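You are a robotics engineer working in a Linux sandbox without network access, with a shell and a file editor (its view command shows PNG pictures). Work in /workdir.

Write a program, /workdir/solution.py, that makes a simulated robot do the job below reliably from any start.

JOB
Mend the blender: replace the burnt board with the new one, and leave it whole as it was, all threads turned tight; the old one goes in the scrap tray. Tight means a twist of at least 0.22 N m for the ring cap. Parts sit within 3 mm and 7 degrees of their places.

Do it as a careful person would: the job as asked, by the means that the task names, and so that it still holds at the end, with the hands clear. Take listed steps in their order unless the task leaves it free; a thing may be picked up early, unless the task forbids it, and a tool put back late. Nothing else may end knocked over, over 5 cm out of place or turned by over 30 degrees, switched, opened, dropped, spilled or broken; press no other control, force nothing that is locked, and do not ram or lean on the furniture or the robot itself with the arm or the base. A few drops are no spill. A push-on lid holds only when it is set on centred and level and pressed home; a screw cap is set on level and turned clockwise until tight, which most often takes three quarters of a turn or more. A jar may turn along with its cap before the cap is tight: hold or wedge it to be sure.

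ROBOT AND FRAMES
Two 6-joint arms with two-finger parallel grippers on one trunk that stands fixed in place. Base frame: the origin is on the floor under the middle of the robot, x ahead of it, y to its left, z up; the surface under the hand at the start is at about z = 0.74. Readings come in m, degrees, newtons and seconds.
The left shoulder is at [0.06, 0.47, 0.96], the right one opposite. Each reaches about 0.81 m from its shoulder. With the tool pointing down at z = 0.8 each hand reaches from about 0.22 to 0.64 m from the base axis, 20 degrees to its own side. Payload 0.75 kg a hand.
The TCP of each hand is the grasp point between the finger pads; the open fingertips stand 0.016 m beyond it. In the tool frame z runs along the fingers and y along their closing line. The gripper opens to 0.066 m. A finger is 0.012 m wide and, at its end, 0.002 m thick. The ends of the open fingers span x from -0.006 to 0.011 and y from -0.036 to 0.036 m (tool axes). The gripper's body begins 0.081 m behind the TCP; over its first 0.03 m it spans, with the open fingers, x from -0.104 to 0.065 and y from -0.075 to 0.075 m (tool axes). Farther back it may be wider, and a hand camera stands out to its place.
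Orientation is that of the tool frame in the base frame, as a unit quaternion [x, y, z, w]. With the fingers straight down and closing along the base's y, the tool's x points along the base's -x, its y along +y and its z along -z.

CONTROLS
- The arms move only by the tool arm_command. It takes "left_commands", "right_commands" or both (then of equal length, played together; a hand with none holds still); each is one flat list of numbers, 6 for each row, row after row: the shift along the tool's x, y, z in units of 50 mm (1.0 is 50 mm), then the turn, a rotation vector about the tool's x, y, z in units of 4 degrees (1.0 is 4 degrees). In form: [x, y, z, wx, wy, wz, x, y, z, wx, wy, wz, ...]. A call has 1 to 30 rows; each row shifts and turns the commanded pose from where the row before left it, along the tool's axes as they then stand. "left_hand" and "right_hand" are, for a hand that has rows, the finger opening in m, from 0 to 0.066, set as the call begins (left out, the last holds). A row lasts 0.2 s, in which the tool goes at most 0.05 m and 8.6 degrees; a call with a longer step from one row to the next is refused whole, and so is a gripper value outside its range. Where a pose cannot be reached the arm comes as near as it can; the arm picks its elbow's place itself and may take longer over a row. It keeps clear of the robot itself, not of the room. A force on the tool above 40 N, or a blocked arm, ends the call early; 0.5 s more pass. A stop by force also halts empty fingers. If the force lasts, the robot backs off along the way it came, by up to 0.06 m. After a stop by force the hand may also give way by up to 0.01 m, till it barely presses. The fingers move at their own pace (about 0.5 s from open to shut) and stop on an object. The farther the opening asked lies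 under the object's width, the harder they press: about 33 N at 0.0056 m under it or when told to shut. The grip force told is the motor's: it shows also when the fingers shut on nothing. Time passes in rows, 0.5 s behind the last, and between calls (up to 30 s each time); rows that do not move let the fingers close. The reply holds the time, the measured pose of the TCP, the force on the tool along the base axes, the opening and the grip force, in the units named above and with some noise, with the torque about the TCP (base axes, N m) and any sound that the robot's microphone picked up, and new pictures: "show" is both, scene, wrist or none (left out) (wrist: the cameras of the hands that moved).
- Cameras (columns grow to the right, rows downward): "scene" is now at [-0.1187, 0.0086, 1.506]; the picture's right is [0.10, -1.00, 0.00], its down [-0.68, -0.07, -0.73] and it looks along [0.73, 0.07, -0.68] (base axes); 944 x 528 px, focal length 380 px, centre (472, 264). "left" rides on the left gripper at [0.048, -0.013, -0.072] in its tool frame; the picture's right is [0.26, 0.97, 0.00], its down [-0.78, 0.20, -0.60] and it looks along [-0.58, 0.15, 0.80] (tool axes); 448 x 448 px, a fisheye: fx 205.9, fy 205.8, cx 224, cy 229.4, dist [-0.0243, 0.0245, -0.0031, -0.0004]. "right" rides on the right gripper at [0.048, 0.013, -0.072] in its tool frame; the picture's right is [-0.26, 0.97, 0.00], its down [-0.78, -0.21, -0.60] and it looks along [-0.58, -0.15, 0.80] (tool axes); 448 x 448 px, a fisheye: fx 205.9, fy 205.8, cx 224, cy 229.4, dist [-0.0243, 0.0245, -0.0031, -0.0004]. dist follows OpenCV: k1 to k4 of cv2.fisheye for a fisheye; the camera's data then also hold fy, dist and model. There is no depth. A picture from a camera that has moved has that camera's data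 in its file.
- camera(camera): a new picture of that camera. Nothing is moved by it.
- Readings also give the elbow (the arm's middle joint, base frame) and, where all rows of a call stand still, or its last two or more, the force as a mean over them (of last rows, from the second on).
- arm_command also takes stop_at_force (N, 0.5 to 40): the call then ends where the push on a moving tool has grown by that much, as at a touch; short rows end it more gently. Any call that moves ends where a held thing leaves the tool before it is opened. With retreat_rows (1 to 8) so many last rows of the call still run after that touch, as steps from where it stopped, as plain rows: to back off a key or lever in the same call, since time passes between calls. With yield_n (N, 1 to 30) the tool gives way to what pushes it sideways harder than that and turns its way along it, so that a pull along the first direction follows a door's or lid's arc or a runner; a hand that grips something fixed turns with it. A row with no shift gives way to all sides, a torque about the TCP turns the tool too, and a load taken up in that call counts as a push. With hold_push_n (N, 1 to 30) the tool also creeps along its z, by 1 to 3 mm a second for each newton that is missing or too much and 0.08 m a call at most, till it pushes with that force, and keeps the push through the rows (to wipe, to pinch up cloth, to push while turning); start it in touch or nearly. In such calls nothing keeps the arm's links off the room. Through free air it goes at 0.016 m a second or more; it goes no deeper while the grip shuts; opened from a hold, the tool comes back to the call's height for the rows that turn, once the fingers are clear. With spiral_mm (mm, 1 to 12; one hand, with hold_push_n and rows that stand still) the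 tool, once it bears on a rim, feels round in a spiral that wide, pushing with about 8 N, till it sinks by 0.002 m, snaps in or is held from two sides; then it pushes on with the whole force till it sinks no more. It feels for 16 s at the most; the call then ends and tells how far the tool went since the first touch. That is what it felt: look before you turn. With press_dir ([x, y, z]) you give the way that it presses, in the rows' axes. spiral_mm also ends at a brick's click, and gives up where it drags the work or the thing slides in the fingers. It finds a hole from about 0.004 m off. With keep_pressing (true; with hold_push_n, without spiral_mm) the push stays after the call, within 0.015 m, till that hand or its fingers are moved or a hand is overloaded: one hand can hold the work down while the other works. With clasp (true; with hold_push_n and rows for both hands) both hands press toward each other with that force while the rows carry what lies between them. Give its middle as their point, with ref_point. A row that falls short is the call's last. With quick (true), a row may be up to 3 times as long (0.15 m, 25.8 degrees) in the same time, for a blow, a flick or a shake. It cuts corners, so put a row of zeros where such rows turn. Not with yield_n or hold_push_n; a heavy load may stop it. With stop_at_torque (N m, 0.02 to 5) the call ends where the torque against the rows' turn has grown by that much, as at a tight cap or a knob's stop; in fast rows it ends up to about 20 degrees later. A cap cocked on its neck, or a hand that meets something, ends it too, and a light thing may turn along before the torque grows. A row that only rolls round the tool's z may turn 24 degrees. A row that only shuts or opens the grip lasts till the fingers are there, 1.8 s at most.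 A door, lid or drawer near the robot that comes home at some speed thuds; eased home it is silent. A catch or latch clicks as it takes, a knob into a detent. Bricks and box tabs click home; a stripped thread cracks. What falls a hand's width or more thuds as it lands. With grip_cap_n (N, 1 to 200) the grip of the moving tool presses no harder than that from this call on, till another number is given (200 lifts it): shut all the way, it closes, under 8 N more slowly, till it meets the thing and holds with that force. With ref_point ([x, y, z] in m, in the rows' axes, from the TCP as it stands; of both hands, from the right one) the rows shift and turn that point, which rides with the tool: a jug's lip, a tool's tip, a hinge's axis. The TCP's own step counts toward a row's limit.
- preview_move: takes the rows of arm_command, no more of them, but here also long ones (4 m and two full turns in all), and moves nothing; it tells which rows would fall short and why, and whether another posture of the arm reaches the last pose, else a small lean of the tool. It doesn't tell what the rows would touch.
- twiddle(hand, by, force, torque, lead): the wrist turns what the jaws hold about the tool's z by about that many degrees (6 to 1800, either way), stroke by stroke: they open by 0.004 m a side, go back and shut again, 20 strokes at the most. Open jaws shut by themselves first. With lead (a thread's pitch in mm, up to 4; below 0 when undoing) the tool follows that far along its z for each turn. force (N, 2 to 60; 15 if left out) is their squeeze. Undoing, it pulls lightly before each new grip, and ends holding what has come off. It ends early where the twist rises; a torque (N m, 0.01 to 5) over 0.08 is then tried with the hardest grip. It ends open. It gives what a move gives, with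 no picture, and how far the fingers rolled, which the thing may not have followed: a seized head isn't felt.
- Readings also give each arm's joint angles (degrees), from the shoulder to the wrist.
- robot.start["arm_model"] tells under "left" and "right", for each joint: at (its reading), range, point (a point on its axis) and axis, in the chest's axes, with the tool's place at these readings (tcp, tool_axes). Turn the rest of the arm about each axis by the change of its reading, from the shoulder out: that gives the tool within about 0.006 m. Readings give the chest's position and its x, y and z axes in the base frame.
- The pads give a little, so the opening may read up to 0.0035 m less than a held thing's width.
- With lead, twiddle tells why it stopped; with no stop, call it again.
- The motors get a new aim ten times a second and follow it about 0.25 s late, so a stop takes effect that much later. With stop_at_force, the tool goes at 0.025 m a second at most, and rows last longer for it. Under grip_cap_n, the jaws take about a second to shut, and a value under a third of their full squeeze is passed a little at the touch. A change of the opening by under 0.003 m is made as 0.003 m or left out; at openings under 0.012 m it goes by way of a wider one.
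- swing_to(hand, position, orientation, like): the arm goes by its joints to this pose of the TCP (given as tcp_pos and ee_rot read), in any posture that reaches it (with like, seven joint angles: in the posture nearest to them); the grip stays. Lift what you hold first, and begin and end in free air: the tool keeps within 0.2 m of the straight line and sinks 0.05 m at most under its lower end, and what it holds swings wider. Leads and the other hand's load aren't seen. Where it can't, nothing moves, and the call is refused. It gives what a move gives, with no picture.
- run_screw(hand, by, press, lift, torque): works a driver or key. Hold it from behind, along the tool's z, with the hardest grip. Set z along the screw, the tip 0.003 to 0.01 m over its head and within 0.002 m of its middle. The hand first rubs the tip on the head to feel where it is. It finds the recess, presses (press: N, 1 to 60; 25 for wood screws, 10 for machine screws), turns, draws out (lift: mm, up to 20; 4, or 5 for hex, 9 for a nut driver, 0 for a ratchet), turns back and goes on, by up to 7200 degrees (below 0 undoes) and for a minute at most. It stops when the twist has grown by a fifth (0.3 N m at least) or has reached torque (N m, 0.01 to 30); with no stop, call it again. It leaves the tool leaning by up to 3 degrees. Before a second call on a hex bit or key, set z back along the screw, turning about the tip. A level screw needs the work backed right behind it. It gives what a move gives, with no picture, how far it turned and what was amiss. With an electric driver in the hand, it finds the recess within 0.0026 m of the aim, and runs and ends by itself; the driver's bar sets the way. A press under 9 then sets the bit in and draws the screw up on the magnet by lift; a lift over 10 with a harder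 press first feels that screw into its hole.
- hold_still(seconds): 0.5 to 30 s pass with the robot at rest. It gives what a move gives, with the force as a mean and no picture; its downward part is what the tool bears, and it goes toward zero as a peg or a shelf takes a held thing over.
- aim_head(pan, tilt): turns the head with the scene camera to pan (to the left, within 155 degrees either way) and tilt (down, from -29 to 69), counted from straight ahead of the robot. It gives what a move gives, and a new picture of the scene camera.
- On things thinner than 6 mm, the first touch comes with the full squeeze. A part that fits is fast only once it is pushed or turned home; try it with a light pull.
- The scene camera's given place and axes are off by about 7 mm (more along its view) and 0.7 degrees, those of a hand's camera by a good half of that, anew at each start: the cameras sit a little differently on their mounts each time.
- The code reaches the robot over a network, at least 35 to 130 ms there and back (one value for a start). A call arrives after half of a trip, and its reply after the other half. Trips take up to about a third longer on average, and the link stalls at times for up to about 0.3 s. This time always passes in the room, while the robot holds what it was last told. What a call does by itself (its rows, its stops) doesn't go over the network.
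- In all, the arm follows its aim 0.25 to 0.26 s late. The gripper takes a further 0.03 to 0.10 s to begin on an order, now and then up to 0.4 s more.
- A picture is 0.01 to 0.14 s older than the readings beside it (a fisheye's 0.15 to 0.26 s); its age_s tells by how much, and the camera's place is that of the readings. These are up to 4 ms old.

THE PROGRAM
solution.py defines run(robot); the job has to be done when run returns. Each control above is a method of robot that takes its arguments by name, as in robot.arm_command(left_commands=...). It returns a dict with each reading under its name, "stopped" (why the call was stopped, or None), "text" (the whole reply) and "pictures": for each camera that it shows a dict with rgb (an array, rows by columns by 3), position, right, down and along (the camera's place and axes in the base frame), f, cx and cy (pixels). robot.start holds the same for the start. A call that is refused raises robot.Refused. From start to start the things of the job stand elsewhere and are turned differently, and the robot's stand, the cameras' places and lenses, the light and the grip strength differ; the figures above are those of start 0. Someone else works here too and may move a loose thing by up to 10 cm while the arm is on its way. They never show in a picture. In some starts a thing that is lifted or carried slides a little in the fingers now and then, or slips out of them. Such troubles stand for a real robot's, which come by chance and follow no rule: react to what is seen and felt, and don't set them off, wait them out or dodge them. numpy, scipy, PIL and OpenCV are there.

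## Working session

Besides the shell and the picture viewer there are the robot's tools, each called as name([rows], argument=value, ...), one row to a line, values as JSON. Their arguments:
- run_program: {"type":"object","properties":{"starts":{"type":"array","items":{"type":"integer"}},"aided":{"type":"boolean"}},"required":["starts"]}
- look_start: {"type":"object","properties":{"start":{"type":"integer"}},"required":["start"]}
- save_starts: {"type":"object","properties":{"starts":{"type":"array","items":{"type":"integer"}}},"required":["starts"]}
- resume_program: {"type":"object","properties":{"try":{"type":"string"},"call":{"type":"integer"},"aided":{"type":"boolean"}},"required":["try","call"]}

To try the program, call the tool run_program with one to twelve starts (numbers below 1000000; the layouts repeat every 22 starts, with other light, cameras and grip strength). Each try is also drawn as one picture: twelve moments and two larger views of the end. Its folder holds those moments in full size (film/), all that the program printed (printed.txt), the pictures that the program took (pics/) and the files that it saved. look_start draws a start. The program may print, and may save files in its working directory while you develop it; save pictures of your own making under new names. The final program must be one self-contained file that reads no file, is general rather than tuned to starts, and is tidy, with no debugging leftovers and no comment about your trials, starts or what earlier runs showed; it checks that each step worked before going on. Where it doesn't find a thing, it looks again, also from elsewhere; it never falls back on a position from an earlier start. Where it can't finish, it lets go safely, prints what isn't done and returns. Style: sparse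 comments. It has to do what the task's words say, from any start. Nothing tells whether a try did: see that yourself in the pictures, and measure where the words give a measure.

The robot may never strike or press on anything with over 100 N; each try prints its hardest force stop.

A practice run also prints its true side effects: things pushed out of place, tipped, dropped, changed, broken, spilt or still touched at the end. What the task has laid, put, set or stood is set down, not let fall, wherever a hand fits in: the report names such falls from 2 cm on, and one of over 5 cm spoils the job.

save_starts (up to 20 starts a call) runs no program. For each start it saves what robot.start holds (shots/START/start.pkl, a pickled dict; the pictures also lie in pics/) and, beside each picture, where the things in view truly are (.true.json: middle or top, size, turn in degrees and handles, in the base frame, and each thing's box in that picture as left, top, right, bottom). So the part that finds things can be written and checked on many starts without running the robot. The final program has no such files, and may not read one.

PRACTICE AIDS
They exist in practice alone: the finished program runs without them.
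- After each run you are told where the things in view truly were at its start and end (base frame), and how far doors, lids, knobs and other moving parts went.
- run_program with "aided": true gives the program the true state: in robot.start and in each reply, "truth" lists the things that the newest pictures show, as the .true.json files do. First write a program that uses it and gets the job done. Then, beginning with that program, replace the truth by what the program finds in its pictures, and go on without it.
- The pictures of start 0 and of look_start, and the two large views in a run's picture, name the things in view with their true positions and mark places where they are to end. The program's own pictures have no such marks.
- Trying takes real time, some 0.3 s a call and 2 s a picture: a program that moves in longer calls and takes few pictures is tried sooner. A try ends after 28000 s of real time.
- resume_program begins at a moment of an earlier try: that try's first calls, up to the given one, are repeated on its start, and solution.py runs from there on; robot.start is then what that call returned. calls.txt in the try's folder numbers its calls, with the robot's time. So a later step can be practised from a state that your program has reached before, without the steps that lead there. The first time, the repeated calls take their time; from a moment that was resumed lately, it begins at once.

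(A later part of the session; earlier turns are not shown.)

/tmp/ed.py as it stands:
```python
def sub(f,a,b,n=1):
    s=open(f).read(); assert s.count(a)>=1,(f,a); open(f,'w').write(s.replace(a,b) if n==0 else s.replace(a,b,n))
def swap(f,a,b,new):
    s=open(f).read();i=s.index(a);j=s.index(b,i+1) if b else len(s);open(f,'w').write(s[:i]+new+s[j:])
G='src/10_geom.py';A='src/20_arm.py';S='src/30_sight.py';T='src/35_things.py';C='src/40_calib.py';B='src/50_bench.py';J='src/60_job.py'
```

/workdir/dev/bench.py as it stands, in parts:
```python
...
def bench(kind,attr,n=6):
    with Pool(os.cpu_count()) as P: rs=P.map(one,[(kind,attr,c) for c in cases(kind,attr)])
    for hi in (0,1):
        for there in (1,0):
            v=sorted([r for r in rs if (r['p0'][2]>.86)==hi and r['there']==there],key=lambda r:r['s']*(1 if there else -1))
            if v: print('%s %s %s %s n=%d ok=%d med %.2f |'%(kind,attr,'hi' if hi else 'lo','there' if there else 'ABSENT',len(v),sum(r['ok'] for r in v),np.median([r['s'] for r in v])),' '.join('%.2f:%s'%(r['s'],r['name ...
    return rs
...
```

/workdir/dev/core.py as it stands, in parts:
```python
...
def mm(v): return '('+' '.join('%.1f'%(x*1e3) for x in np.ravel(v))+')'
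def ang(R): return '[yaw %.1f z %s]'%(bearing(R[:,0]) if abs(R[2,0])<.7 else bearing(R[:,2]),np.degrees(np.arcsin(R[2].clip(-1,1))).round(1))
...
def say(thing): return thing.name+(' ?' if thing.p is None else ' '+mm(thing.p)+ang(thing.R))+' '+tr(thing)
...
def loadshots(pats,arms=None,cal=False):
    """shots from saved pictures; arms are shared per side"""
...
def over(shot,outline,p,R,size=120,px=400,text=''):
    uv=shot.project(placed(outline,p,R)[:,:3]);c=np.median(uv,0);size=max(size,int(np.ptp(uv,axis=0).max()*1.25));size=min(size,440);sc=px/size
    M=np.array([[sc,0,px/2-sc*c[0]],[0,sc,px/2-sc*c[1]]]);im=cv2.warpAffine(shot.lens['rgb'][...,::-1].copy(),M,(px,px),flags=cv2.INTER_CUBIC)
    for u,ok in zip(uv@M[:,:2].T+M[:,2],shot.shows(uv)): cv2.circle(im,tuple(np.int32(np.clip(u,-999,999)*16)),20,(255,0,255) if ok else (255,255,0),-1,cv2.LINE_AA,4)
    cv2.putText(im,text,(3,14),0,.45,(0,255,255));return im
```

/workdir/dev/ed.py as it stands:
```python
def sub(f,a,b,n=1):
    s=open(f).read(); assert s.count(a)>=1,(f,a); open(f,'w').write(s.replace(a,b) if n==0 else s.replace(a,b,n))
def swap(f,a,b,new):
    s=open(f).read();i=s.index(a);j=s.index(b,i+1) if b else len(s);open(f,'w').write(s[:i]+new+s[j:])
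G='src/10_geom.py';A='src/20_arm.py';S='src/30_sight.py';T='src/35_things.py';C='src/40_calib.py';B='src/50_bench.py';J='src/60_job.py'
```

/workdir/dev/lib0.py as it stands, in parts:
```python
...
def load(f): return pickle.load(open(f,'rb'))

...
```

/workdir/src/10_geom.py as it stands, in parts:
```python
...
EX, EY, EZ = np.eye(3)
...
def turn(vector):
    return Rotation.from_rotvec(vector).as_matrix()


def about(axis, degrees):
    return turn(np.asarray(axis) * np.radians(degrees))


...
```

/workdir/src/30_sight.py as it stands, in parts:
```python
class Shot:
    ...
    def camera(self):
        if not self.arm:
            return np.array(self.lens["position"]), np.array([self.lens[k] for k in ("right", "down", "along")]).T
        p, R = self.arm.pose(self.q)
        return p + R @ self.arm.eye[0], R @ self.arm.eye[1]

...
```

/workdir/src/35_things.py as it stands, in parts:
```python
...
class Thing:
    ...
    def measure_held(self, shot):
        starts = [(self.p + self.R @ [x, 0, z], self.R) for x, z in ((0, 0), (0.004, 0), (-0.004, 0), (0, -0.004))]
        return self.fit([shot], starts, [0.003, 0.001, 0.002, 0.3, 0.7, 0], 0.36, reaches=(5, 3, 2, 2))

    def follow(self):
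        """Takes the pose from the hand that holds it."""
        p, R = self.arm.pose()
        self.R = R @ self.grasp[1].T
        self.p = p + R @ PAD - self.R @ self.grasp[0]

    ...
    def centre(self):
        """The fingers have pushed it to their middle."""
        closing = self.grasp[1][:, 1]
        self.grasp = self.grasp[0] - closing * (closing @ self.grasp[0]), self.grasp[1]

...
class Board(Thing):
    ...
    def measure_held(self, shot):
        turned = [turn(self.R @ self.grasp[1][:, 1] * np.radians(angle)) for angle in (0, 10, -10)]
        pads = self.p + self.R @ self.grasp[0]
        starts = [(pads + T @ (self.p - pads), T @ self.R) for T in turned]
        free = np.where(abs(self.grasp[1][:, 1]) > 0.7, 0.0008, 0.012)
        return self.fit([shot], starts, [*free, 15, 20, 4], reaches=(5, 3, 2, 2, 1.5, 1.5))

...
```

```bash
cd /workdir && sed -n '/CHECKPOINT fit_board/,$p' runs/075_start119/log.txt | grep -v "File\|self\.\|~~\|search\|Traceback\|step()\|try: r=" | cut -c1-190 | sed -n '14,110p'
```

```text
find board block
  inspect board block (524.6 270.3 757.6)[yaw -0.1 z [ 0.1 -0.1 89.9]] TRUE [0.529, 0.27, 0.748] yaw -91.0 tilt 0 z [0.74, 0.757]
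    travel -> l (502.0 256.6 864.5) err (0.1 -1.6 6.7) q [ 31.  27.  91. -15.  52.   2.]
    grip -> l (0.066,) 0.0660 0.0N
    pic 67
    travel -> l (509.0 320.9 854.1) err (3.1 -1.0 10.2) q [  8.  23. 103.  39.  42. -25.]
    pic 68
    refine 0.77 moved (0.2 -0.0 0.8) [-0.1  0.  -0.6]
    refine 0.77 moved (0.2 -0.0 0.8) [-0.1  0.  -0.7]
  inspect -> True board block (523.8 270.2 758.3)[yaw -0.7 z [ 0.1 -0.1 89.8]] TRUE [0.529, 0.27, 0.748] yaw -91.0 tilt 0 z [0.74, 0.757]
find -> None board block (523.8 270.2 758.3)[yaw -0.7 z [ 0.1 -0.1 89.8]] TRUE [0.529, 0.27, 0.748] yaw -91.0 tilt 0 z [0.74, 0.757]
take new board (523.8 270.2 773.3)[yaw 179.3 z [-89.8   0.1  -0.1]] TRUE [0.533, 0.27, 0.771] yaw 89.0 tilt 0 z [0.745, 0.797]
  travel -> l (530.1 270.2 843.2) err (2.6 1.2 9.9) q [22. 43. 64.  3. 78. 22.]
  grip -> l (0.048,) 0.0480 0.0N
  line -> l (530.1 270.2 835.2) err (2.2 -0.3 0.8) F [-3.0, 1.7, 2.3] Tz -0.07
  pic 69
  glance board block (523.8 270.2 758.3)[yaw -0.7 z [ 0.1 -0.1 89.8]] TRUE [0.529, 0.27, 0.748] yaw -91.0 tilt 0 z [0.74, 0.757]
    refine 0.80 moved (-0.0 -0.3 0.1) [-0.  -0.   0.2]
  glance -> None board block (523.8 270.0 758.4)[yaw -0.6 z [ 0.1 -0.1 89.8]] TRUE [0.529, 0.27, 0.748] yaw -91.0 tilt 0 z [0.74, 0.757]
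  line -> l (530.1 270.0 821.2) err (-1.4 1.2 -0.9) F [2.6, -0.5, 2.9] Tz 0.00
  lower (530.1 270.0 803.2)
    line -> l (530.1 270.0 817.3) err (0.1 0.1 -0.5) F [-10.9, 3.5, 0.8] Tz 0.00
    line -> l (530.2 269.9 813.8) err (1.1 -0.9 -0.4) F [-6.0, 3.5, 1.7] Tz 0.03
    line -> l (530.2 269.9 810.3) err (-0.9 0.6 -0.4) F [-9.0, 2.7, 1.5] Tz 0.02
    line -> l (530.2 269.9 807.0) err (-0.8 0.7 -1.3) F [-10.9, 3.4, 2.1] Tz -0.01
    line -> l (530.2 269.9 803.2) err (0.9 -0.6 1.0) F [1.3, 0.7, 3.8] Tz 0.03
  lower -> (1.0)
  grip -> l (0,) 0.0288 30.2N
take -> None new board (523.8 270.0 773.4)[yaw 179.3 z [-89.8   0.1  -0.1]] TRUE [0.534, 0.269, 0.771] yaw 90.0 tilt 1 z [0.745, 0.797]
line -> l (531.6 269.0 838.9) err (0.4 -0.3 1.7) F [-0.2, -0.3, -5.7] Tz -0.01
check_hold new board grasp (-19.7 0.9 -2.5)
  pic 70
  refine 0.97 moved (0.2 0.2 -1.8) [-0.1 -4.4  0.1]
  refine 0.57 moved (3.3 0.2 -6.6) [1.5 1.7 3.1]
  refine 0.97 moved (-3.2 0.3 -1.7) [ -0.1 -14.4   0.1]
check_hold ->  new board (524.5 268.5 808.4)[yaw 179.2 z [-85.7   0.4   4.3]] TRUE [0.533, 0.268, 0.805] yaw 89.0 tilt 3 z [0.779, 0.832] grasp (-21.6 0.2 -0.6)
travel -> l (409.6 67.4 964.0) err (-1.3 1.3 -9.7) q [  50.   36.   57.   -4.   83. -125.]
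line -> l (448.6 69.4 956.1) err (-0.3 0.8 -1.4) F [-4.7, 4.8, -0.6] Tz 0.02
check_hold new board grasp (-21.6 0.2 -0.6)
  pic 71
  refine 0.55 moved (1.5 0.2 2.1) [ 0.8  1.5 -1.2]
  refine 0.33 moved (-1.6 -0.1 -5.2) [-1.2  3.6 -2.4]
  refine 0.27 moved (5.0 0.0 11.9) [-0.5  1.5 -1.5]
check_hold ->  new board (454.7 71.0 925.8)[yaw 2.3 z [-88.   -1.   -1.7]] TRUE [0.454, 0.07, 0.919] yaw -87.0 tilt 1 z [0.893, 0.945] grasp (-19.4 -0.6 -2.6)
glance open body (465.8 70.0 872.4)[yaw 2.9 z [ 0.1 -0.1 89.9]] TRUE [0.47, 0.07, 0.854] yaw -87.0 tilt 0 z [0.746, 0.963]
  refine 0.78 moved (-0.3 0.2 -0.3) [ 0.  -0.   0.2]
glance -> None open body (465.5 70.2 872.1)[yaw 3.2 z [ 0.1 -0.  89.9]] TRUE [0.47, 0.07, 0.854] yaw -87.0 tilt 0 z [0.746, 0.963]
seat new board grasp (-19.4 -0.6 -2.6)
  line -> l (452.1 68.6 945.6) err (-0.1 -1.0 0.9) F [1.3, -0.9, 4.8] Tz -0.01
  lower (452.1 68.6 928.6)
    line -> l (452.1 68.6 943.4) err (-0.2 -0.4 -0.8) F [2.3, -2.5, 3.7] Tz 0.00
    line -> l (452.3 68.4 939.6) err (-0.2 -0.3 -3.0) F [4.4, -5.9, 6.3] Tz -0.09
    line -> l (452.3 68.4 933.7) err (0.7 -0.9 2.9) F [-2.9, 3.1, 4.9] Tz -0.12
    line -> l (452.3 68.4 930.7) err (1.6 -0.9 5.6) F [7.1, -8.1, 15.0] Tz -0.04
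  lower -> (7.7)
  line -> l (452.1 68.6 951.6) err (0.7 1.3 -7.6) F [-8.0, 9.8, -5.0] Tz -0.08
  check_hold new board grasp (-19.4 -0.6 -2.6)
    pic 72
    refine 0.65 moved (-1.0 -0.0 -4.5) [-0.2 -1.7  1.3]
    refine 0.30 moved (-1.7 0.5 -10.7) [ 1.5 -2.3  3.7]
    refine 0.33 moved (2.7 0.2 3.4) [-1.2 -5.1  0.2]
  check_hold ->  new board (458.9 71.3 910.2)[yaw 3.5 z [-87.7   1.7   1.4]] TRUE [0.459, 0.071, 0.908] yaw -86.0 tilt 2 z [0.881, 0.934] grasp (-24.0 0.1 -1.0)
  glance open body (465.5 70.2 870.5)[yaw 3.2 z [ 0.1 -0.  89.9]] TRUE [0.469, 0.072, 0.855] yaw -87.0 tilt 1 z [0.746, 0.964]
    refine 0.69 moved (-1.2 1.4 0.3) [-0.1 -0.   0.1]
  glance -> None open body (464.3 71.6 870.8)[yaw 3.3 z [ 0.1 -0.2 89.8]] TRUE [0.469, 0.072, 0.855] yaw -87.0 tilt 1 z [0.746, 0.964]
  line -> l (452.3 71.6 948.9) err (1.0 0.9 1.8) F [13.1, -14.4, 2.0] Tz 0.02
  line -> l (452.2 71.7 948.9) err (0.8 0.5 0.1) F [13.9, -12.7, 1.4] Tz -0.01
  lower (452.3 71.6 931.9)
    line -> l (452.1 71.8 946.0) err (0.5 0.4 2.8) F [0.2, 1.4, -4.9] Tz -0.01
    line -> l (451.9 72.0 943.0) err (0.2 0.3 5.5) F [11.2, -11.6, 5.8] Tz 0.04
    line -> l (451.6 72.3 940.0) err (0.3 0.5 9.1) F [0.5, -1.6, 5.7] Tz 0.00
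  lower -> (17.3)
  line -> l (452.3 71.6 954.9) err (-0.8 0.2 -3.2) F [-11.7, 12.3, -4.2] Tz 0.00
  check_hold new board grasp (-24.0 0.1 -1.0)
    pic 73
    refine 0.60 moved (0.5 -0.0 0.6) [-1.3 -0.4 -0.4]
    refine 0.36 moved (0.2 -0.4 -3.4) [-0.2 -3.2 -2.2]
    refine 0.29 moved (0.1 0.1 0.9) [-0.2 -0.4  0.4]
  check_hold ->  new board (456.9 72.1 915.2)[yaw 4.6 z [-89.7  -0.2   0.1]] TRUE [0.456, 0.072, 0.912] yaw -86.0 tilt 1 z [0.886, 0.938] grasp (-23.4 -0.1 -1.3)
  glance open body (464.3 71.6 870.8)[yaw 3.3 z [ 0.1 -0.2 89.8]] TRUE [0.47, 0.07, 0.854] yaw -87.0 tilt 0 z [0.746, 0.963]
    refine 0.79 moved (1.0 -1.9 0.1) [ 0.   0.  -0.3]
  glance -> None open body (465.3 69.7 870.9)[yaw 3.0 z [ 0.1 -0.1 89.8]] TRUE [0.47, 0.07, 0.854] yaw -87.0 tilt 0 z [0.746, 0.963]
  line -> l (452.9 69.0 948.4) err (-1.5 0.8 0.6) F [-3.5, 4.0, -1.3] Tz 0.03
  line -> l (453.0 69.0 948.4) err (-1.2 0.3 0.2) F [-0.9, -0.2, 0.4] Tz 0.04
  lower (453.6 68.3 931.4)
    line -> l (452.9 69.0 945.6) err (2.5 -0.0 2.8) F [8.9, -9.6, 8.7] Tz 0.03
  lower -> (17.1)
  line -> l (453.6 68.3 954.4) err (0.9 -0.3 -4.0) F [-11.1, 12.8, -4.3] Tz -0.04
  check_hold new board grasp (-23.4 -0.1 -1.3)
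    pic 74
    refine 0.63 moved (-1.9 -0.1 -0.4) [1.4 3.6 1. ]
    refine 0.21 moved (-2.9 -0.3 -7.4) [-0.1  0.8 -1.3]
    refine 0.61 moved (2.2 0.0 -0.5) [ 1.3 -6.3  1. ]
  check_hold ->  new board (458.5 67.9 916.1)[yaw 1.6 z [-86.3   1.   -3.6]] TRUE [0.459, 0.068, 0.914] yaw -88.0 tilt 4 z [0.887, 0.94] grasp (-23.8 0.3 -0.9)
  glance open body (465.3 69.7 870.9)[yaw 3.0 z [ 0.1 -0.1 89.8]] TRUE [0.47, 0.07, 0.854] yaw -87.0 tilt 0 z [0.746, 0.963]
    refine 0.82 moved (-0.2 0.2 -0.2) [0.  0.  0.4]
  glance -> None open body (465.2 69.9 870.7)[yaw 3.3 z [ 0.1 -0.1 89.9]] TRUE [0.47, 0.07, 0.854] yaw -87.0 tilt 0 z [0.746, 0.963]
```

```bash
cd /workdir && sed -n '/CHECKPOINT fit_board/,$p' runs/075_start119/log.txt | grep -v "File\|self\.\|~~\|search\|Traceback\|step()\|try: r=\|refine\|glance\|check_hold new" | cut -c1-170 | sed -n '72,150p'; python - <<'E'
import sys;sys.path.insert(0,'dev')
from core import *
job=Job(type('R',(),dict(start=pickle.load(open('/workdir/shots/0/start.pkl','rb')))))
ims=[]
for k in (70,71,72,73,74,76):
    sh=loadshots(f'runs/075_start119/p{k:03d}*',cal=True)[0];b=job.board;b.p,b.R,b.grasp=sh.things['new board'];b.arm=sh.arm;b.centre();b.follow();b.measure_held(sh)
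    ims.append(over(sh,b.outline if ((sh.camera()[0]-b.p)@b.R)[2]>0 else b.outline*MIRRORED,b.p,b.R,260,440,'%d q %s'%(k,np.degrees(sh.q).round())))
cv2.imwrite('/tmp/a.png',np.vstack([np.hstack(ims[:3]),np.hstack(ims[3:])]))
E
```

```text
  line -> l (453.7 70.5 948.4) err (-0.1 -0.5 -2.1) F [12.1, -13.2, 1.5] Tz -0.01
  lower (453.7 70.5 931.4)
    line -> l (453.7 70.6 943.3) err (0.2 -0.6 1.0) F [9.8, -10.8, 1.3] Tz -0.01
    line -> l (453.6 70.6 940.3) err (0.4 -0.3 -1.4) F [10.6, -11.6, 2.6] Tz 0.03
    line -> l (453.6 70.7 935.9) err (0.6 -0.6 1.5) F [9.4, -10.4, 1.8] Tz 0.00
    line -> l (453.5 70.7 932.9) err (0.7 -0.8 3.3) F [8.9, -11.3, 4.9] Tz -0.04
    line -> l (453.4 70.8 929.9) err (1.1 -1.1 6.4) F [9.0, -10.1, 6.1] Tz -0.03
    line -> l (453.2 71.0 926.9) err (1.3 -0.3 9.6) F [0.8, -0.9, 2.3] Tz -0.07
  lower -> (5.2)
  line -> l (453.7 70.5 954.4) err (-0.3 0.3 -3.8) F [-10.1, 11.4, -4.0] Tz -0.01
    pic 75
  check_hold ->  new board (459.7 70.1 916.2)[yaw 2.8 z [-89.    1.    0.3]] TRUE [0.46, 0.07, 0.915] yaw -86.0 tilt 1 z [0.888, 0.941] grasp (-24.4 0.7 -0.6)
  line -> l (452.4 69.8 949.1) err (1.2 1.0 -0.9) F [12.3, -13.4, 1.7] Tz 0.00
  line -> l (452.4 69.8 949.1) err (0.6 1.1 -0.4) F [9.5, -9.9, 0.7] Tz 0.05
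  lower (452.4 69.8 932.1)
    line -> l (452.2 70.0 945.6) err (0.6 0.6 3.0) F [10.2, -10.1, 5.0] Tz 0.03
    line -> l (451.8 70.4 942.6) err (1.2 0.0 6.0) F [7.3, -6.1, 6.2] Tz 0.01
    line -> l (452.4 69.8 939.6) err (1.8 -0.1 8.6) F [-8.8, 9.7, 6.8] Tz 0.01
  lower -> (16.3)
  line -> l (452.4 69.8 955.1) err (0.3 -0.6 -4.0) F [-10.1, 11.7, -3.0] Tz 0.04
    pic 76
  check_hold ->  new board (456.6 68.1 916.7)[yaw 4.4 z [-86.9  -0.4  -3.1]] TRUE [0.457, 0.068, 0.914] yaw -86.0 tilt 4 z [0.888, 0.941] grasp (-23.6 0.5 -0.9)
  line -> l (454.1 68.7 948.1) err (-3.0 -1.6 -2.3) F [11.2, -12.8, 1.6] Tz 0.01
  line -> l (454.0 68.8 948.1) err (-2.1 -1.1 -3.0) F [4.8, -7.6, -0.8] Tz -0.02
  line -> l (453.9 68.9 948.1) err (-0.1 -0.8 -1.0) F [8.7, -11.6, -0.4] Tz -0.02
  lower (454.1 68.7 931.1)
    line -> l (453.9 68.9 944.0) err (-0.0 -0.7 3.1) F [8.5, -11.3, 1.5] Tz -0.01
    line -> l (453.8 69.0 941.0) err (-0.3 -0.1 -0.4) F [9.9, -12.5, 0.9] Tz 0.03
    line -> l (453.8 69.0 937.6) err (0.1 0.2 0.6) F [9.1, -11.8, 1.4] Tz 0.04
    line -> l (453.7 69.1 934.6) err (-0.2 0.2 2.5) F [9.2, -11.4, 2.4] Tz 0.02
    line -> l (453.6 69.3 931.6) err (0.2 0.5 5.5) F [8.4, -9.9, 5.0] Tz 0.00
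    line -> l (454.1 68.7 928.6) err (1.5 0.3 7.8) F [-8.0, 9.0, 4.7] Tz -0.06
  lower -> (5.4)
  line -> l (454.1 68.7 954.1) err (0.4 -0.2 -8.4) F [-9.7, 9.9, -3.2] Tz -0.04
    pic 77
  check_hold ->  new board (459.3 68.8 913.2)[yaw 3.4 z [-85.7   0.3  -4.3]] TRUE [0.459, 0.069, 0.91] yaw -87.0 tilt 5 z [0.884, 0.937] grasp (-22.7 0.2 -1.0)
  line -> l (453.2 71.4 946.8) err (0.2 -0.3 -0.2) F [10.4, -12.1, 0.2] Tz 0.04
  lower (453.2 71.4 929.8)
    line -> l (453.2 71.4 943.6) err (0.1 -0.2 0.3) F [10.6, -11.8, 0.4] Tz -0.01
    line -> l (453.2 71.4 940.6) err (-0.1 -0.6 -0.7) F [8.4, -11.7, 0.3] Tz 0.02
    line -> l (453.1 71.5 936.9) err (0.1 -0.5 1.4) F [8.1, -11.0, 1.0] Tz 0.02
    line -> l (453.0 71.6 933.9) err (0.1 -0.8 2.4) F [8.1, -11.2, 2.2] Tz 0.07
    line -> l (452.8 71.9 930.9) err (0.3 -0.3 5.3) F [3.8, -6.1, 2.6] Tz 0.00
    line -> l (453.2 71.4 927.9) err (1.8 -0.4 8.0) F [-9.0, 8.6, 5.2] Tz -0.01
  lower -> (6.2)
  line -> l (453.2 71.4 952.8) err (1.0 0.2 -11.0) F [-5.7, 6.9, -2.1] Tz -0.04
    pic 78
  check_hold ->  new board (461.1 72.1 908.9)[yaw 2.0 z [-89.3   0.6  -0.3]] TRUE [0.46, 0.072, 0.906] yaw -89.0 tilt 5 z [0.88, 0.933] grasp (-22.7 0.3 -1.0)
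  line -> l (453.5 68.6 946.8) err (-0.2 0.6 0.1) F [-6.2, 7.2, -3.6] Tz -0.03
  lower (453.2 68.9 929.8)
    line -> l (453.7 68.4 944.0) err (1.2 -0.7 -3.0) F [-9.8, 10.0, -2.1] Tz 0.01
    line -> l (454.1 68.0 938.0) err (0.6 0.9 -2.0) F [-9.3, 8.8, -1.2] Tz -0.05
    line -> l (454.1 67.9 933.0) err (1.6 -0.3 2.2) F [4.6, -7.4, 12.7] Tz 0.06
  lower -> (5.4)
  line -> l (453.2 68.9 952.8) err (0.2 0.8 0.1) F [2.8, -3.6, -3.1] Tz -0.02
    pic 79
  check_hold ->  new board (460.5 70.8 916.0)[yaw 1.6 z [-89.7   0.2   0.2]] TRUE [0.457, 0.071, 0.914] yaw -89.0 tilt 8 z [0.887, 0.94] grasp (-22.7 0.3 -1.0)
  line -> l (453.8 71.3 946.8) err (2.6 -1.0 -1.2) F [-9.2, 9.3, -2.5] Tz 0.00
  line -> l (453.9 71.1 946.8) err (-0.5 1.1 -1.9) F [-8.5, 9.9, -3.1] Tz -0.04
  line -> l (453.9 71.1 946.8) err (-0.5 1.0 -1.7) F [-8.9, 10.0, -3.0] Tz -0.04
  line -> l (453.9 71.1 946.8) err (-0.7 1.1 -1.6) F [-7.7, 8.0, -2.9] Tz -0.05
  lower (453.5 71.7 929.8)
    line -> l (454.2 70.9 942.2) err (1.0 -1.3 0.8) F [-5.7, 6.0, 0.2] Tz 0.03
    line -> l (454.4 70.7 939.2) err (0.4 -0.3 0.0) F [-2.1, 2.3, 1.7] Tz -0.02
    line -> l (454.4 70.6 936.2) err (0.2 -0.5 -1.4) F [2.4, -4.1, 7.1] Tz 0.03
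    line -> l (454.3 70.7 931.8) err (1.4 -1.4 3.1) F [5.5, -8.1, 12.6] Tz 0.07
  lower -> (5.0)
  line -> l (453.5 71.7 952.8) err (0.8 -0.1 2.5) F [4.7, -5.6, -1.1] Tz 0.05
    pic 80
  check_hold ->  new board (459.6 71.2 924.6)[yaw 2.2 z [-82.7   0.4  -7.3]] TRUE [0.459, 0.071, 0.92] yaw -90.0 tilt 9 z [0.894, 0.947] grasp (-20.7 0.3 -1.0)
  line -> l (450.4 71.2 943.8) err (0.5 0.0 1.4) F [9.3, -9.9, -0.3] Tz 0.05
  lower (450.4 71.2 926.8)
    line -> l (450.3 71.4 942.2) err (0.7 0.1 2.1) F [9.0, -11.0, 0.8] Tz 0.08
    line -> l (450.0 71.7 939.2) err (0.2 -0.4 1.9) F [8.4, -9.8, 0.6] Tz 0.07
    line -> l (449.9 71.9 936.1) err (-0.3 0.7 0.9) F [8.2, -10.8, 0.6] Tz 0.06
    line -> l (449.8 72.1 933.1) err (0.1 0.2 2.0) F [6.5, -10.0, 0.3] Tz 0.07
    line -> l (450.4 71.2 930.2) err (0.4 -0.3 3.8) F [-6.4, 8.5, 1.6] Tz -0.05
    line -> l (450.6 71.0 927.2) err (1.3 -0.2 6.6) F [-6.7, 6.5, 6.1] Tz 0.03
    line -> l (450.4 71.2 924.2) err (3.2 -0.7 9.3) F [1.3, -3.4, 14.3] Tz 0.05
```

View /tmp/a.png

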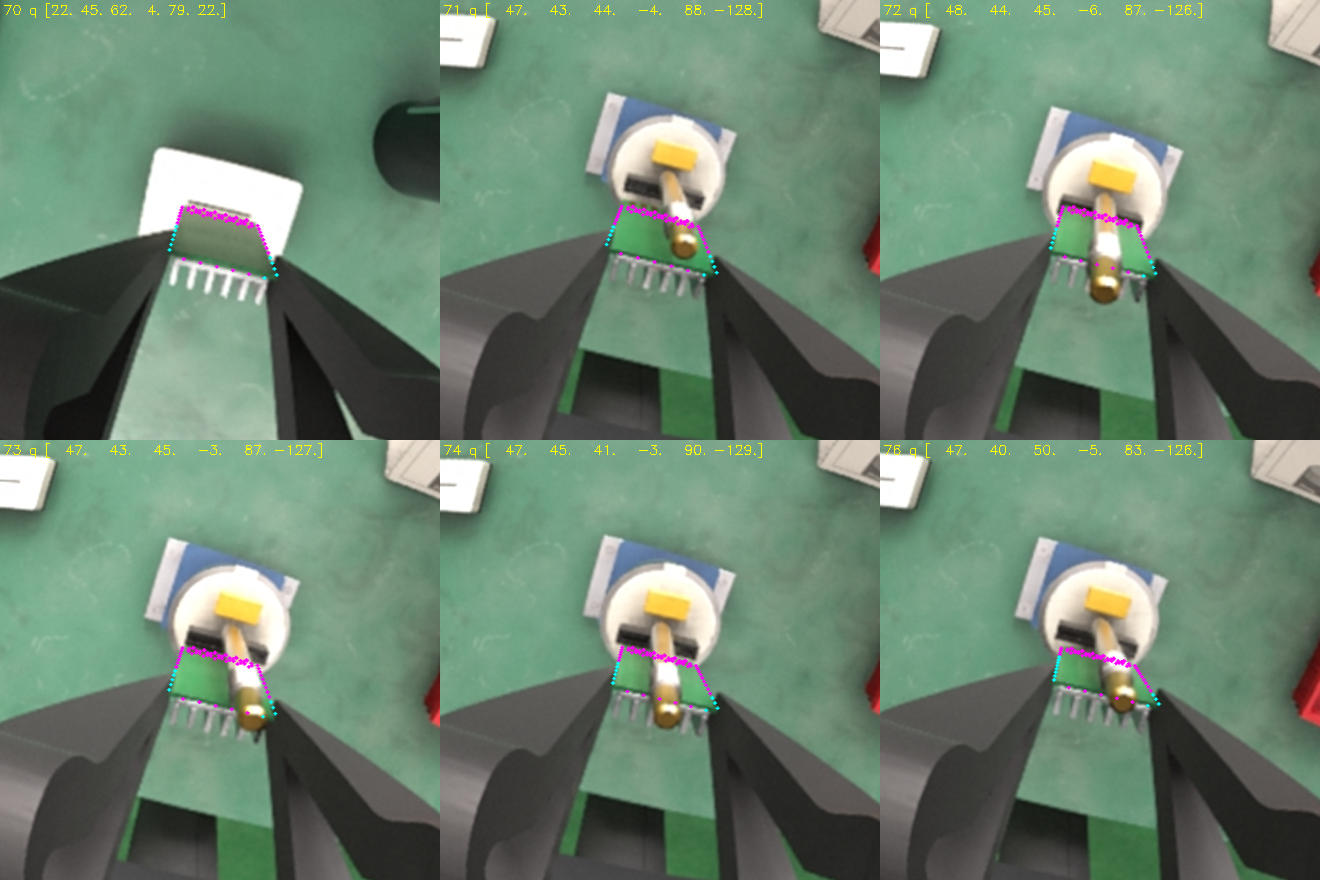

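```bash
cd /workdir && cat > dev/seats.py <<'E'
import sys,glob,re,collections
D=collections.defaultdict(list)
for n in sys.argv[1:]:
  for f in sorted(glob.glob(f'runs/{n}_*/log.txt')):
    cur=None
    for l in open(f):
        w=l.split()
        if not w: continue
        if w[0]=='==': step=w[2]
        if w[0]=='seat' and w[1]!='->': cur=[];D[step].append((f.split('/')[1][:3]+'/'+f.split('/')[1][9:],cur))
        elif w[0]=='seat' or 'Trouble' in l: cur=None
        elif cur is not None and w[0]=='lower' and w[1]=='->': cur.append(float(w[2][1:-1]))
for k,v in D.items():
    print(k,'first try:',' '.join('%.1f'%x for x in sorted(c[0] for n,c in v if len(c)==1)))
    print('   more:',[(n,c) for n,c in v if len(c)!=1])
E
python dev/seats.py 064 066 074 075
```

```text
stand_board first try: -3.2 -2.7 -2.7 -2.5 -2.5 -2.5 -2.5 -2.3 -2.3 -2.3 -2.3 -2.2 -2.2 -2.2 -2.2 -2.1 -2.1 -2.0 -2.0 -2.0 -2.0 -2.0 -1.9 -1.9 -1.9 -1.8 -1.8 -1.8 -1.7 -1.7 -1.7 -1.6 -1.4 -1.3
   more: [('066/25', [9.0, -1.5]), ('066/31', [10.4, -1.3]), ('074/4', [11.1, -0.6]), ('074/47', [8.7, -2.2]), ('074/49', [10.0, -1.6]), ('074/51', [9.7, -1.9]), ('075/117', [9.7, 10.5, -1.8]), ('075/128', [9.2, 9.8, -1.7])]
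fit_board first try: 1.0 1.2 1.4 1.4 1.5 1.7 1.8 1.9 2.0 2.0 2.0 2.1 2.1 2.2 2.2 2.2 2.2 2.2 2.2 2.4 2.5 2.5 2.6 2.7 2.7 2.8 2.9 2.9 3.1 3.2 3.2 3.4 3.6 3.7 3.7 3.8
   more: [('064/2', [14.2, 0.6]), ('064/8', [12.9, 0.7]), ('066/25', [4.1, 1.8]), ('074/46', [16.1, 14.7, 1.2]), ('075/117', [5.9, 2.5]), ('075/119', [7.7, 17.3, 17.1, 5.2, 16.3, 5.4, 6.2, 5.4, 5.0, 6.9, 16.6, 8.6]), ('075/119', [13.1, 15.9, 17.1]), ('075/119', [])]
fit_shell first try: 0.8 0.8 0.8 0.9 1.0 1.1 1.1 1.2 1.3 1.3 1.3 1.4 1.5 1.5 1.5 1.5 1.7 1.7 1.8 1.8 1.9 1.9 1.9 1.9 2.0 2.0 2.0 2.2 2.2 2.4 2.4 2.5 2.5 2.6 2.7 3.3
   more: [('066/14', [5.5, 3.4]), ('074/44', [5.4, 5.0, 6.1, 4.2]), ('074/46', [5.0, 8.4, 1.2]), ('074/56', [5.9, 5.8, 6.1, 1.9])]
fit_ring first try: -1.1 -1.0 -0.7 -0.7 -0.7 -0.6 -0.6 -0.5 -0.4 -0.3 -0.3 -0.2 -0.2 -0.2 -0.2 -0.2 -0.1 -0.1 0.1 0.1 0.2 0.2 0.2 0.3 0.3 0.4 0.4 0.4 0.4 0.5 0.5 0.6 0.6 0.8 0.8 0.9 1.1 1.1 1.1
   more: []
fit_knob first try: -1.3 0.3 0.5 0.6 0.7 0.7 0.8 0.8 0.9 0.9 1.0 1.0 1.0 1.1 1.2 1.3 1.4 1.5 1.5 1.5 1.5 1.6 1.6 1.7 1.7 1.7 1.8 1.8 1.8 1.8 1.9 2.0 2.0 2.0 2.1 2.1 2.2 2.3 2.3
   more: []
```

```bash
cd /workdir && cat > /tmp/t.py <<'E'
import sys;sys.path.insert(0,'dev')
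from bench import *
t=time.time();rs=bench('checkhold','board',5);print(time.time()-t)
for hi in(0,1):
    e=[(r['p'][2]*1e3-np.mean(r['T']['foot_top_z'])*1e3,r['name']) for r in rs if (r['p0'][2]>.86)==hi and abs(r['R'][2,0])>.9 and r['T']]
    e.sort();v=np.array([x[0] for x in e]);print(hi,len(v),'mean %.1f sd %.1f'%(v.mean(),v.std()),[('%.1f'%a,b) for a,b in e[:2]+e[-4:]])
E
python /tmp/t.py; python - <<'E'
import sys;sys.path.insert(0,'dev')
from ed import *
sub(T,"""        turned = [turn(self.R @ self.grasp[1][:, 1] * np.radians(angle)) for angle in (0, 10, -10)]
        pads = self.p + self.R @ self.grasp[0]
        starts = [(pads + T @ (self.p - pads), T @ self.R) for T in turned]
""","""        turned = [about(self.grasp[1][:, 1], angle) for angle in (0, 5, -5, 11, -11)]
        starts = [(self.p + self.R @ (self.grasp[0] - T @ self.grasp[0] + EX * slid), self.R @ T)
                  for T, slid in product(turned, (0, 0.004, -0.004))]
""")
E
python /tmp/t.py
```

```text
checkhold board lo there n=173 ok=173 med 1.00 | 0.53:074/44:031 0.62:075/119:086 0.62:075/119:087 0.62:075/119:089 0.63:075/119:090
checkhold board hi there n=60 ok=58 med 0.74 | 0.28:075/119:078 0.42:075/119:079 0.46:075/117:072 0.47:075/119:081 0.49:075/119:080
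7.316627264022827
0 143 mean 1.7 sd 4.3 [('-1.7', '074/61:033'), ('-1.4', '075/121:038'), ('19.7', '075/119:086'), ('21.3', '075/119:088'), ('23.3', '075/119:089'), ('24.4', '075/119:090')]
1 60 mean 2.9 sd 1.5 [('0.9', '075/126:085'), ('1.0', '075/128:073'), ('5.2', '075/117:072'), ('6.4', '075/119:082'), ('6.8', '075/119:071'), ('11.0', '075/119:083')]
checkhold board lo there n=173 ok=173 med 1.00 | 0.54:074/44:031 0.63:075/119:086 0.64:075/119:089 0.64:075/119:090 0.65:075/119:087
checkhold board hi there n=60 ok=59 med 0.75 | 0.44:075/119:079 0.50:075/119:080 0.51:075/119:077 0.51:075/119:078 0.55:075/119:081
26.821958541870117
0 143 mean 1.6 sd 3.6 [('-1.7', '074/61:033'), ('-1.4', '075/121:038'), ('17.3', '075/119:086'), ('18.3', '075/119:088'), ('19.0', '075/119:089'), ('21.0', '075/119:090')]
1 60 mean 3.0 sd 2.0 [('0.8', '075/128:073'), ('0.9', '075/126:085'), ('4.9', '075/119:079'), ('9.4', '075/119:080'), ('10.2', '075/119:082'), ('13.4', '075/119:083')]
```

```bash
cd /workdir && python - <<'E'
import sys;sys.path.insert(0,'dev')
from core import *
job=Job(type('R',(),dict(start=pickle.load(open('/workdir/shots/0/start.pkl','rb')))))
ims=[]
for r,k in ((119,71),(119,80),(119,83),(119,86),(117,72),(128,73)):
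    sh=loadshots(f'runs/075_start{r}/p{k:03d}*',cal=True)[0];b=job.board;b.p,b.R,b.grasp=sh.things['new board'];b.arm=sh.arm;b.centre();b.follow();b.measure_held(sh)
    print(r,k,say.__name__,mm(b.p),ang(b.R),[ (t['centre'],t['tilt'],t['foot_top_z']) for t in sh.truth if t['name']=='new board' and 'centre' in t])
    ims.append(over(sh,b.outline if ((sh.camera()[0]-b.p)@b.R)[2]>0 else b.outline*MIRRORED,b.p,b.R,130,440,'%d %d'%(r,k)))
cv2.imwrite('/tmp/a.png',np.vstack([np.hstack(ims[:3]),np.hstack(ims[3:])]))
E
```

```text
119 71 say (454.7 71.0 922.4) [yaw 2.9 z [-88.5  -0.2   1.5]] [([0.454, 0.07, 0.919], 1, [0.893, 0.945])]
119 80 say (460.7 71.2 929.9) [yaw 1.1 z [-82.4   0.6  -7.6]] [([0.459, 0.071, 0.92], 9, [0.894, 0.947])]
119 83 say (459.2 71.8 923.9) [yaw 2.2 z [-88.4  -0.7  -1.4]] [([0.46, 0.072, 0.911], 2, [0.884, 0.937])]
119 86 say (527.1 268.9 804.3) [yaw 179.9 z [-89.1  -0.3  -0.9]] [([0.535, 0.269, 0.787], 1, [0.761, 0.813])]
117 72 say (403.3 116.4 920.6) [yaw 1.8 z [-87.1  -0.6   2.8]] [([0.404, 0.119, 0.919], 1, [0.893, 0.945])]
128 73 say (450.9 114.6 923.8) [yaw 2.7 z [-90.  -0.  -0.]] [([0.453, 0.12, 0.923], 2, [0.897, 0.949])]
```

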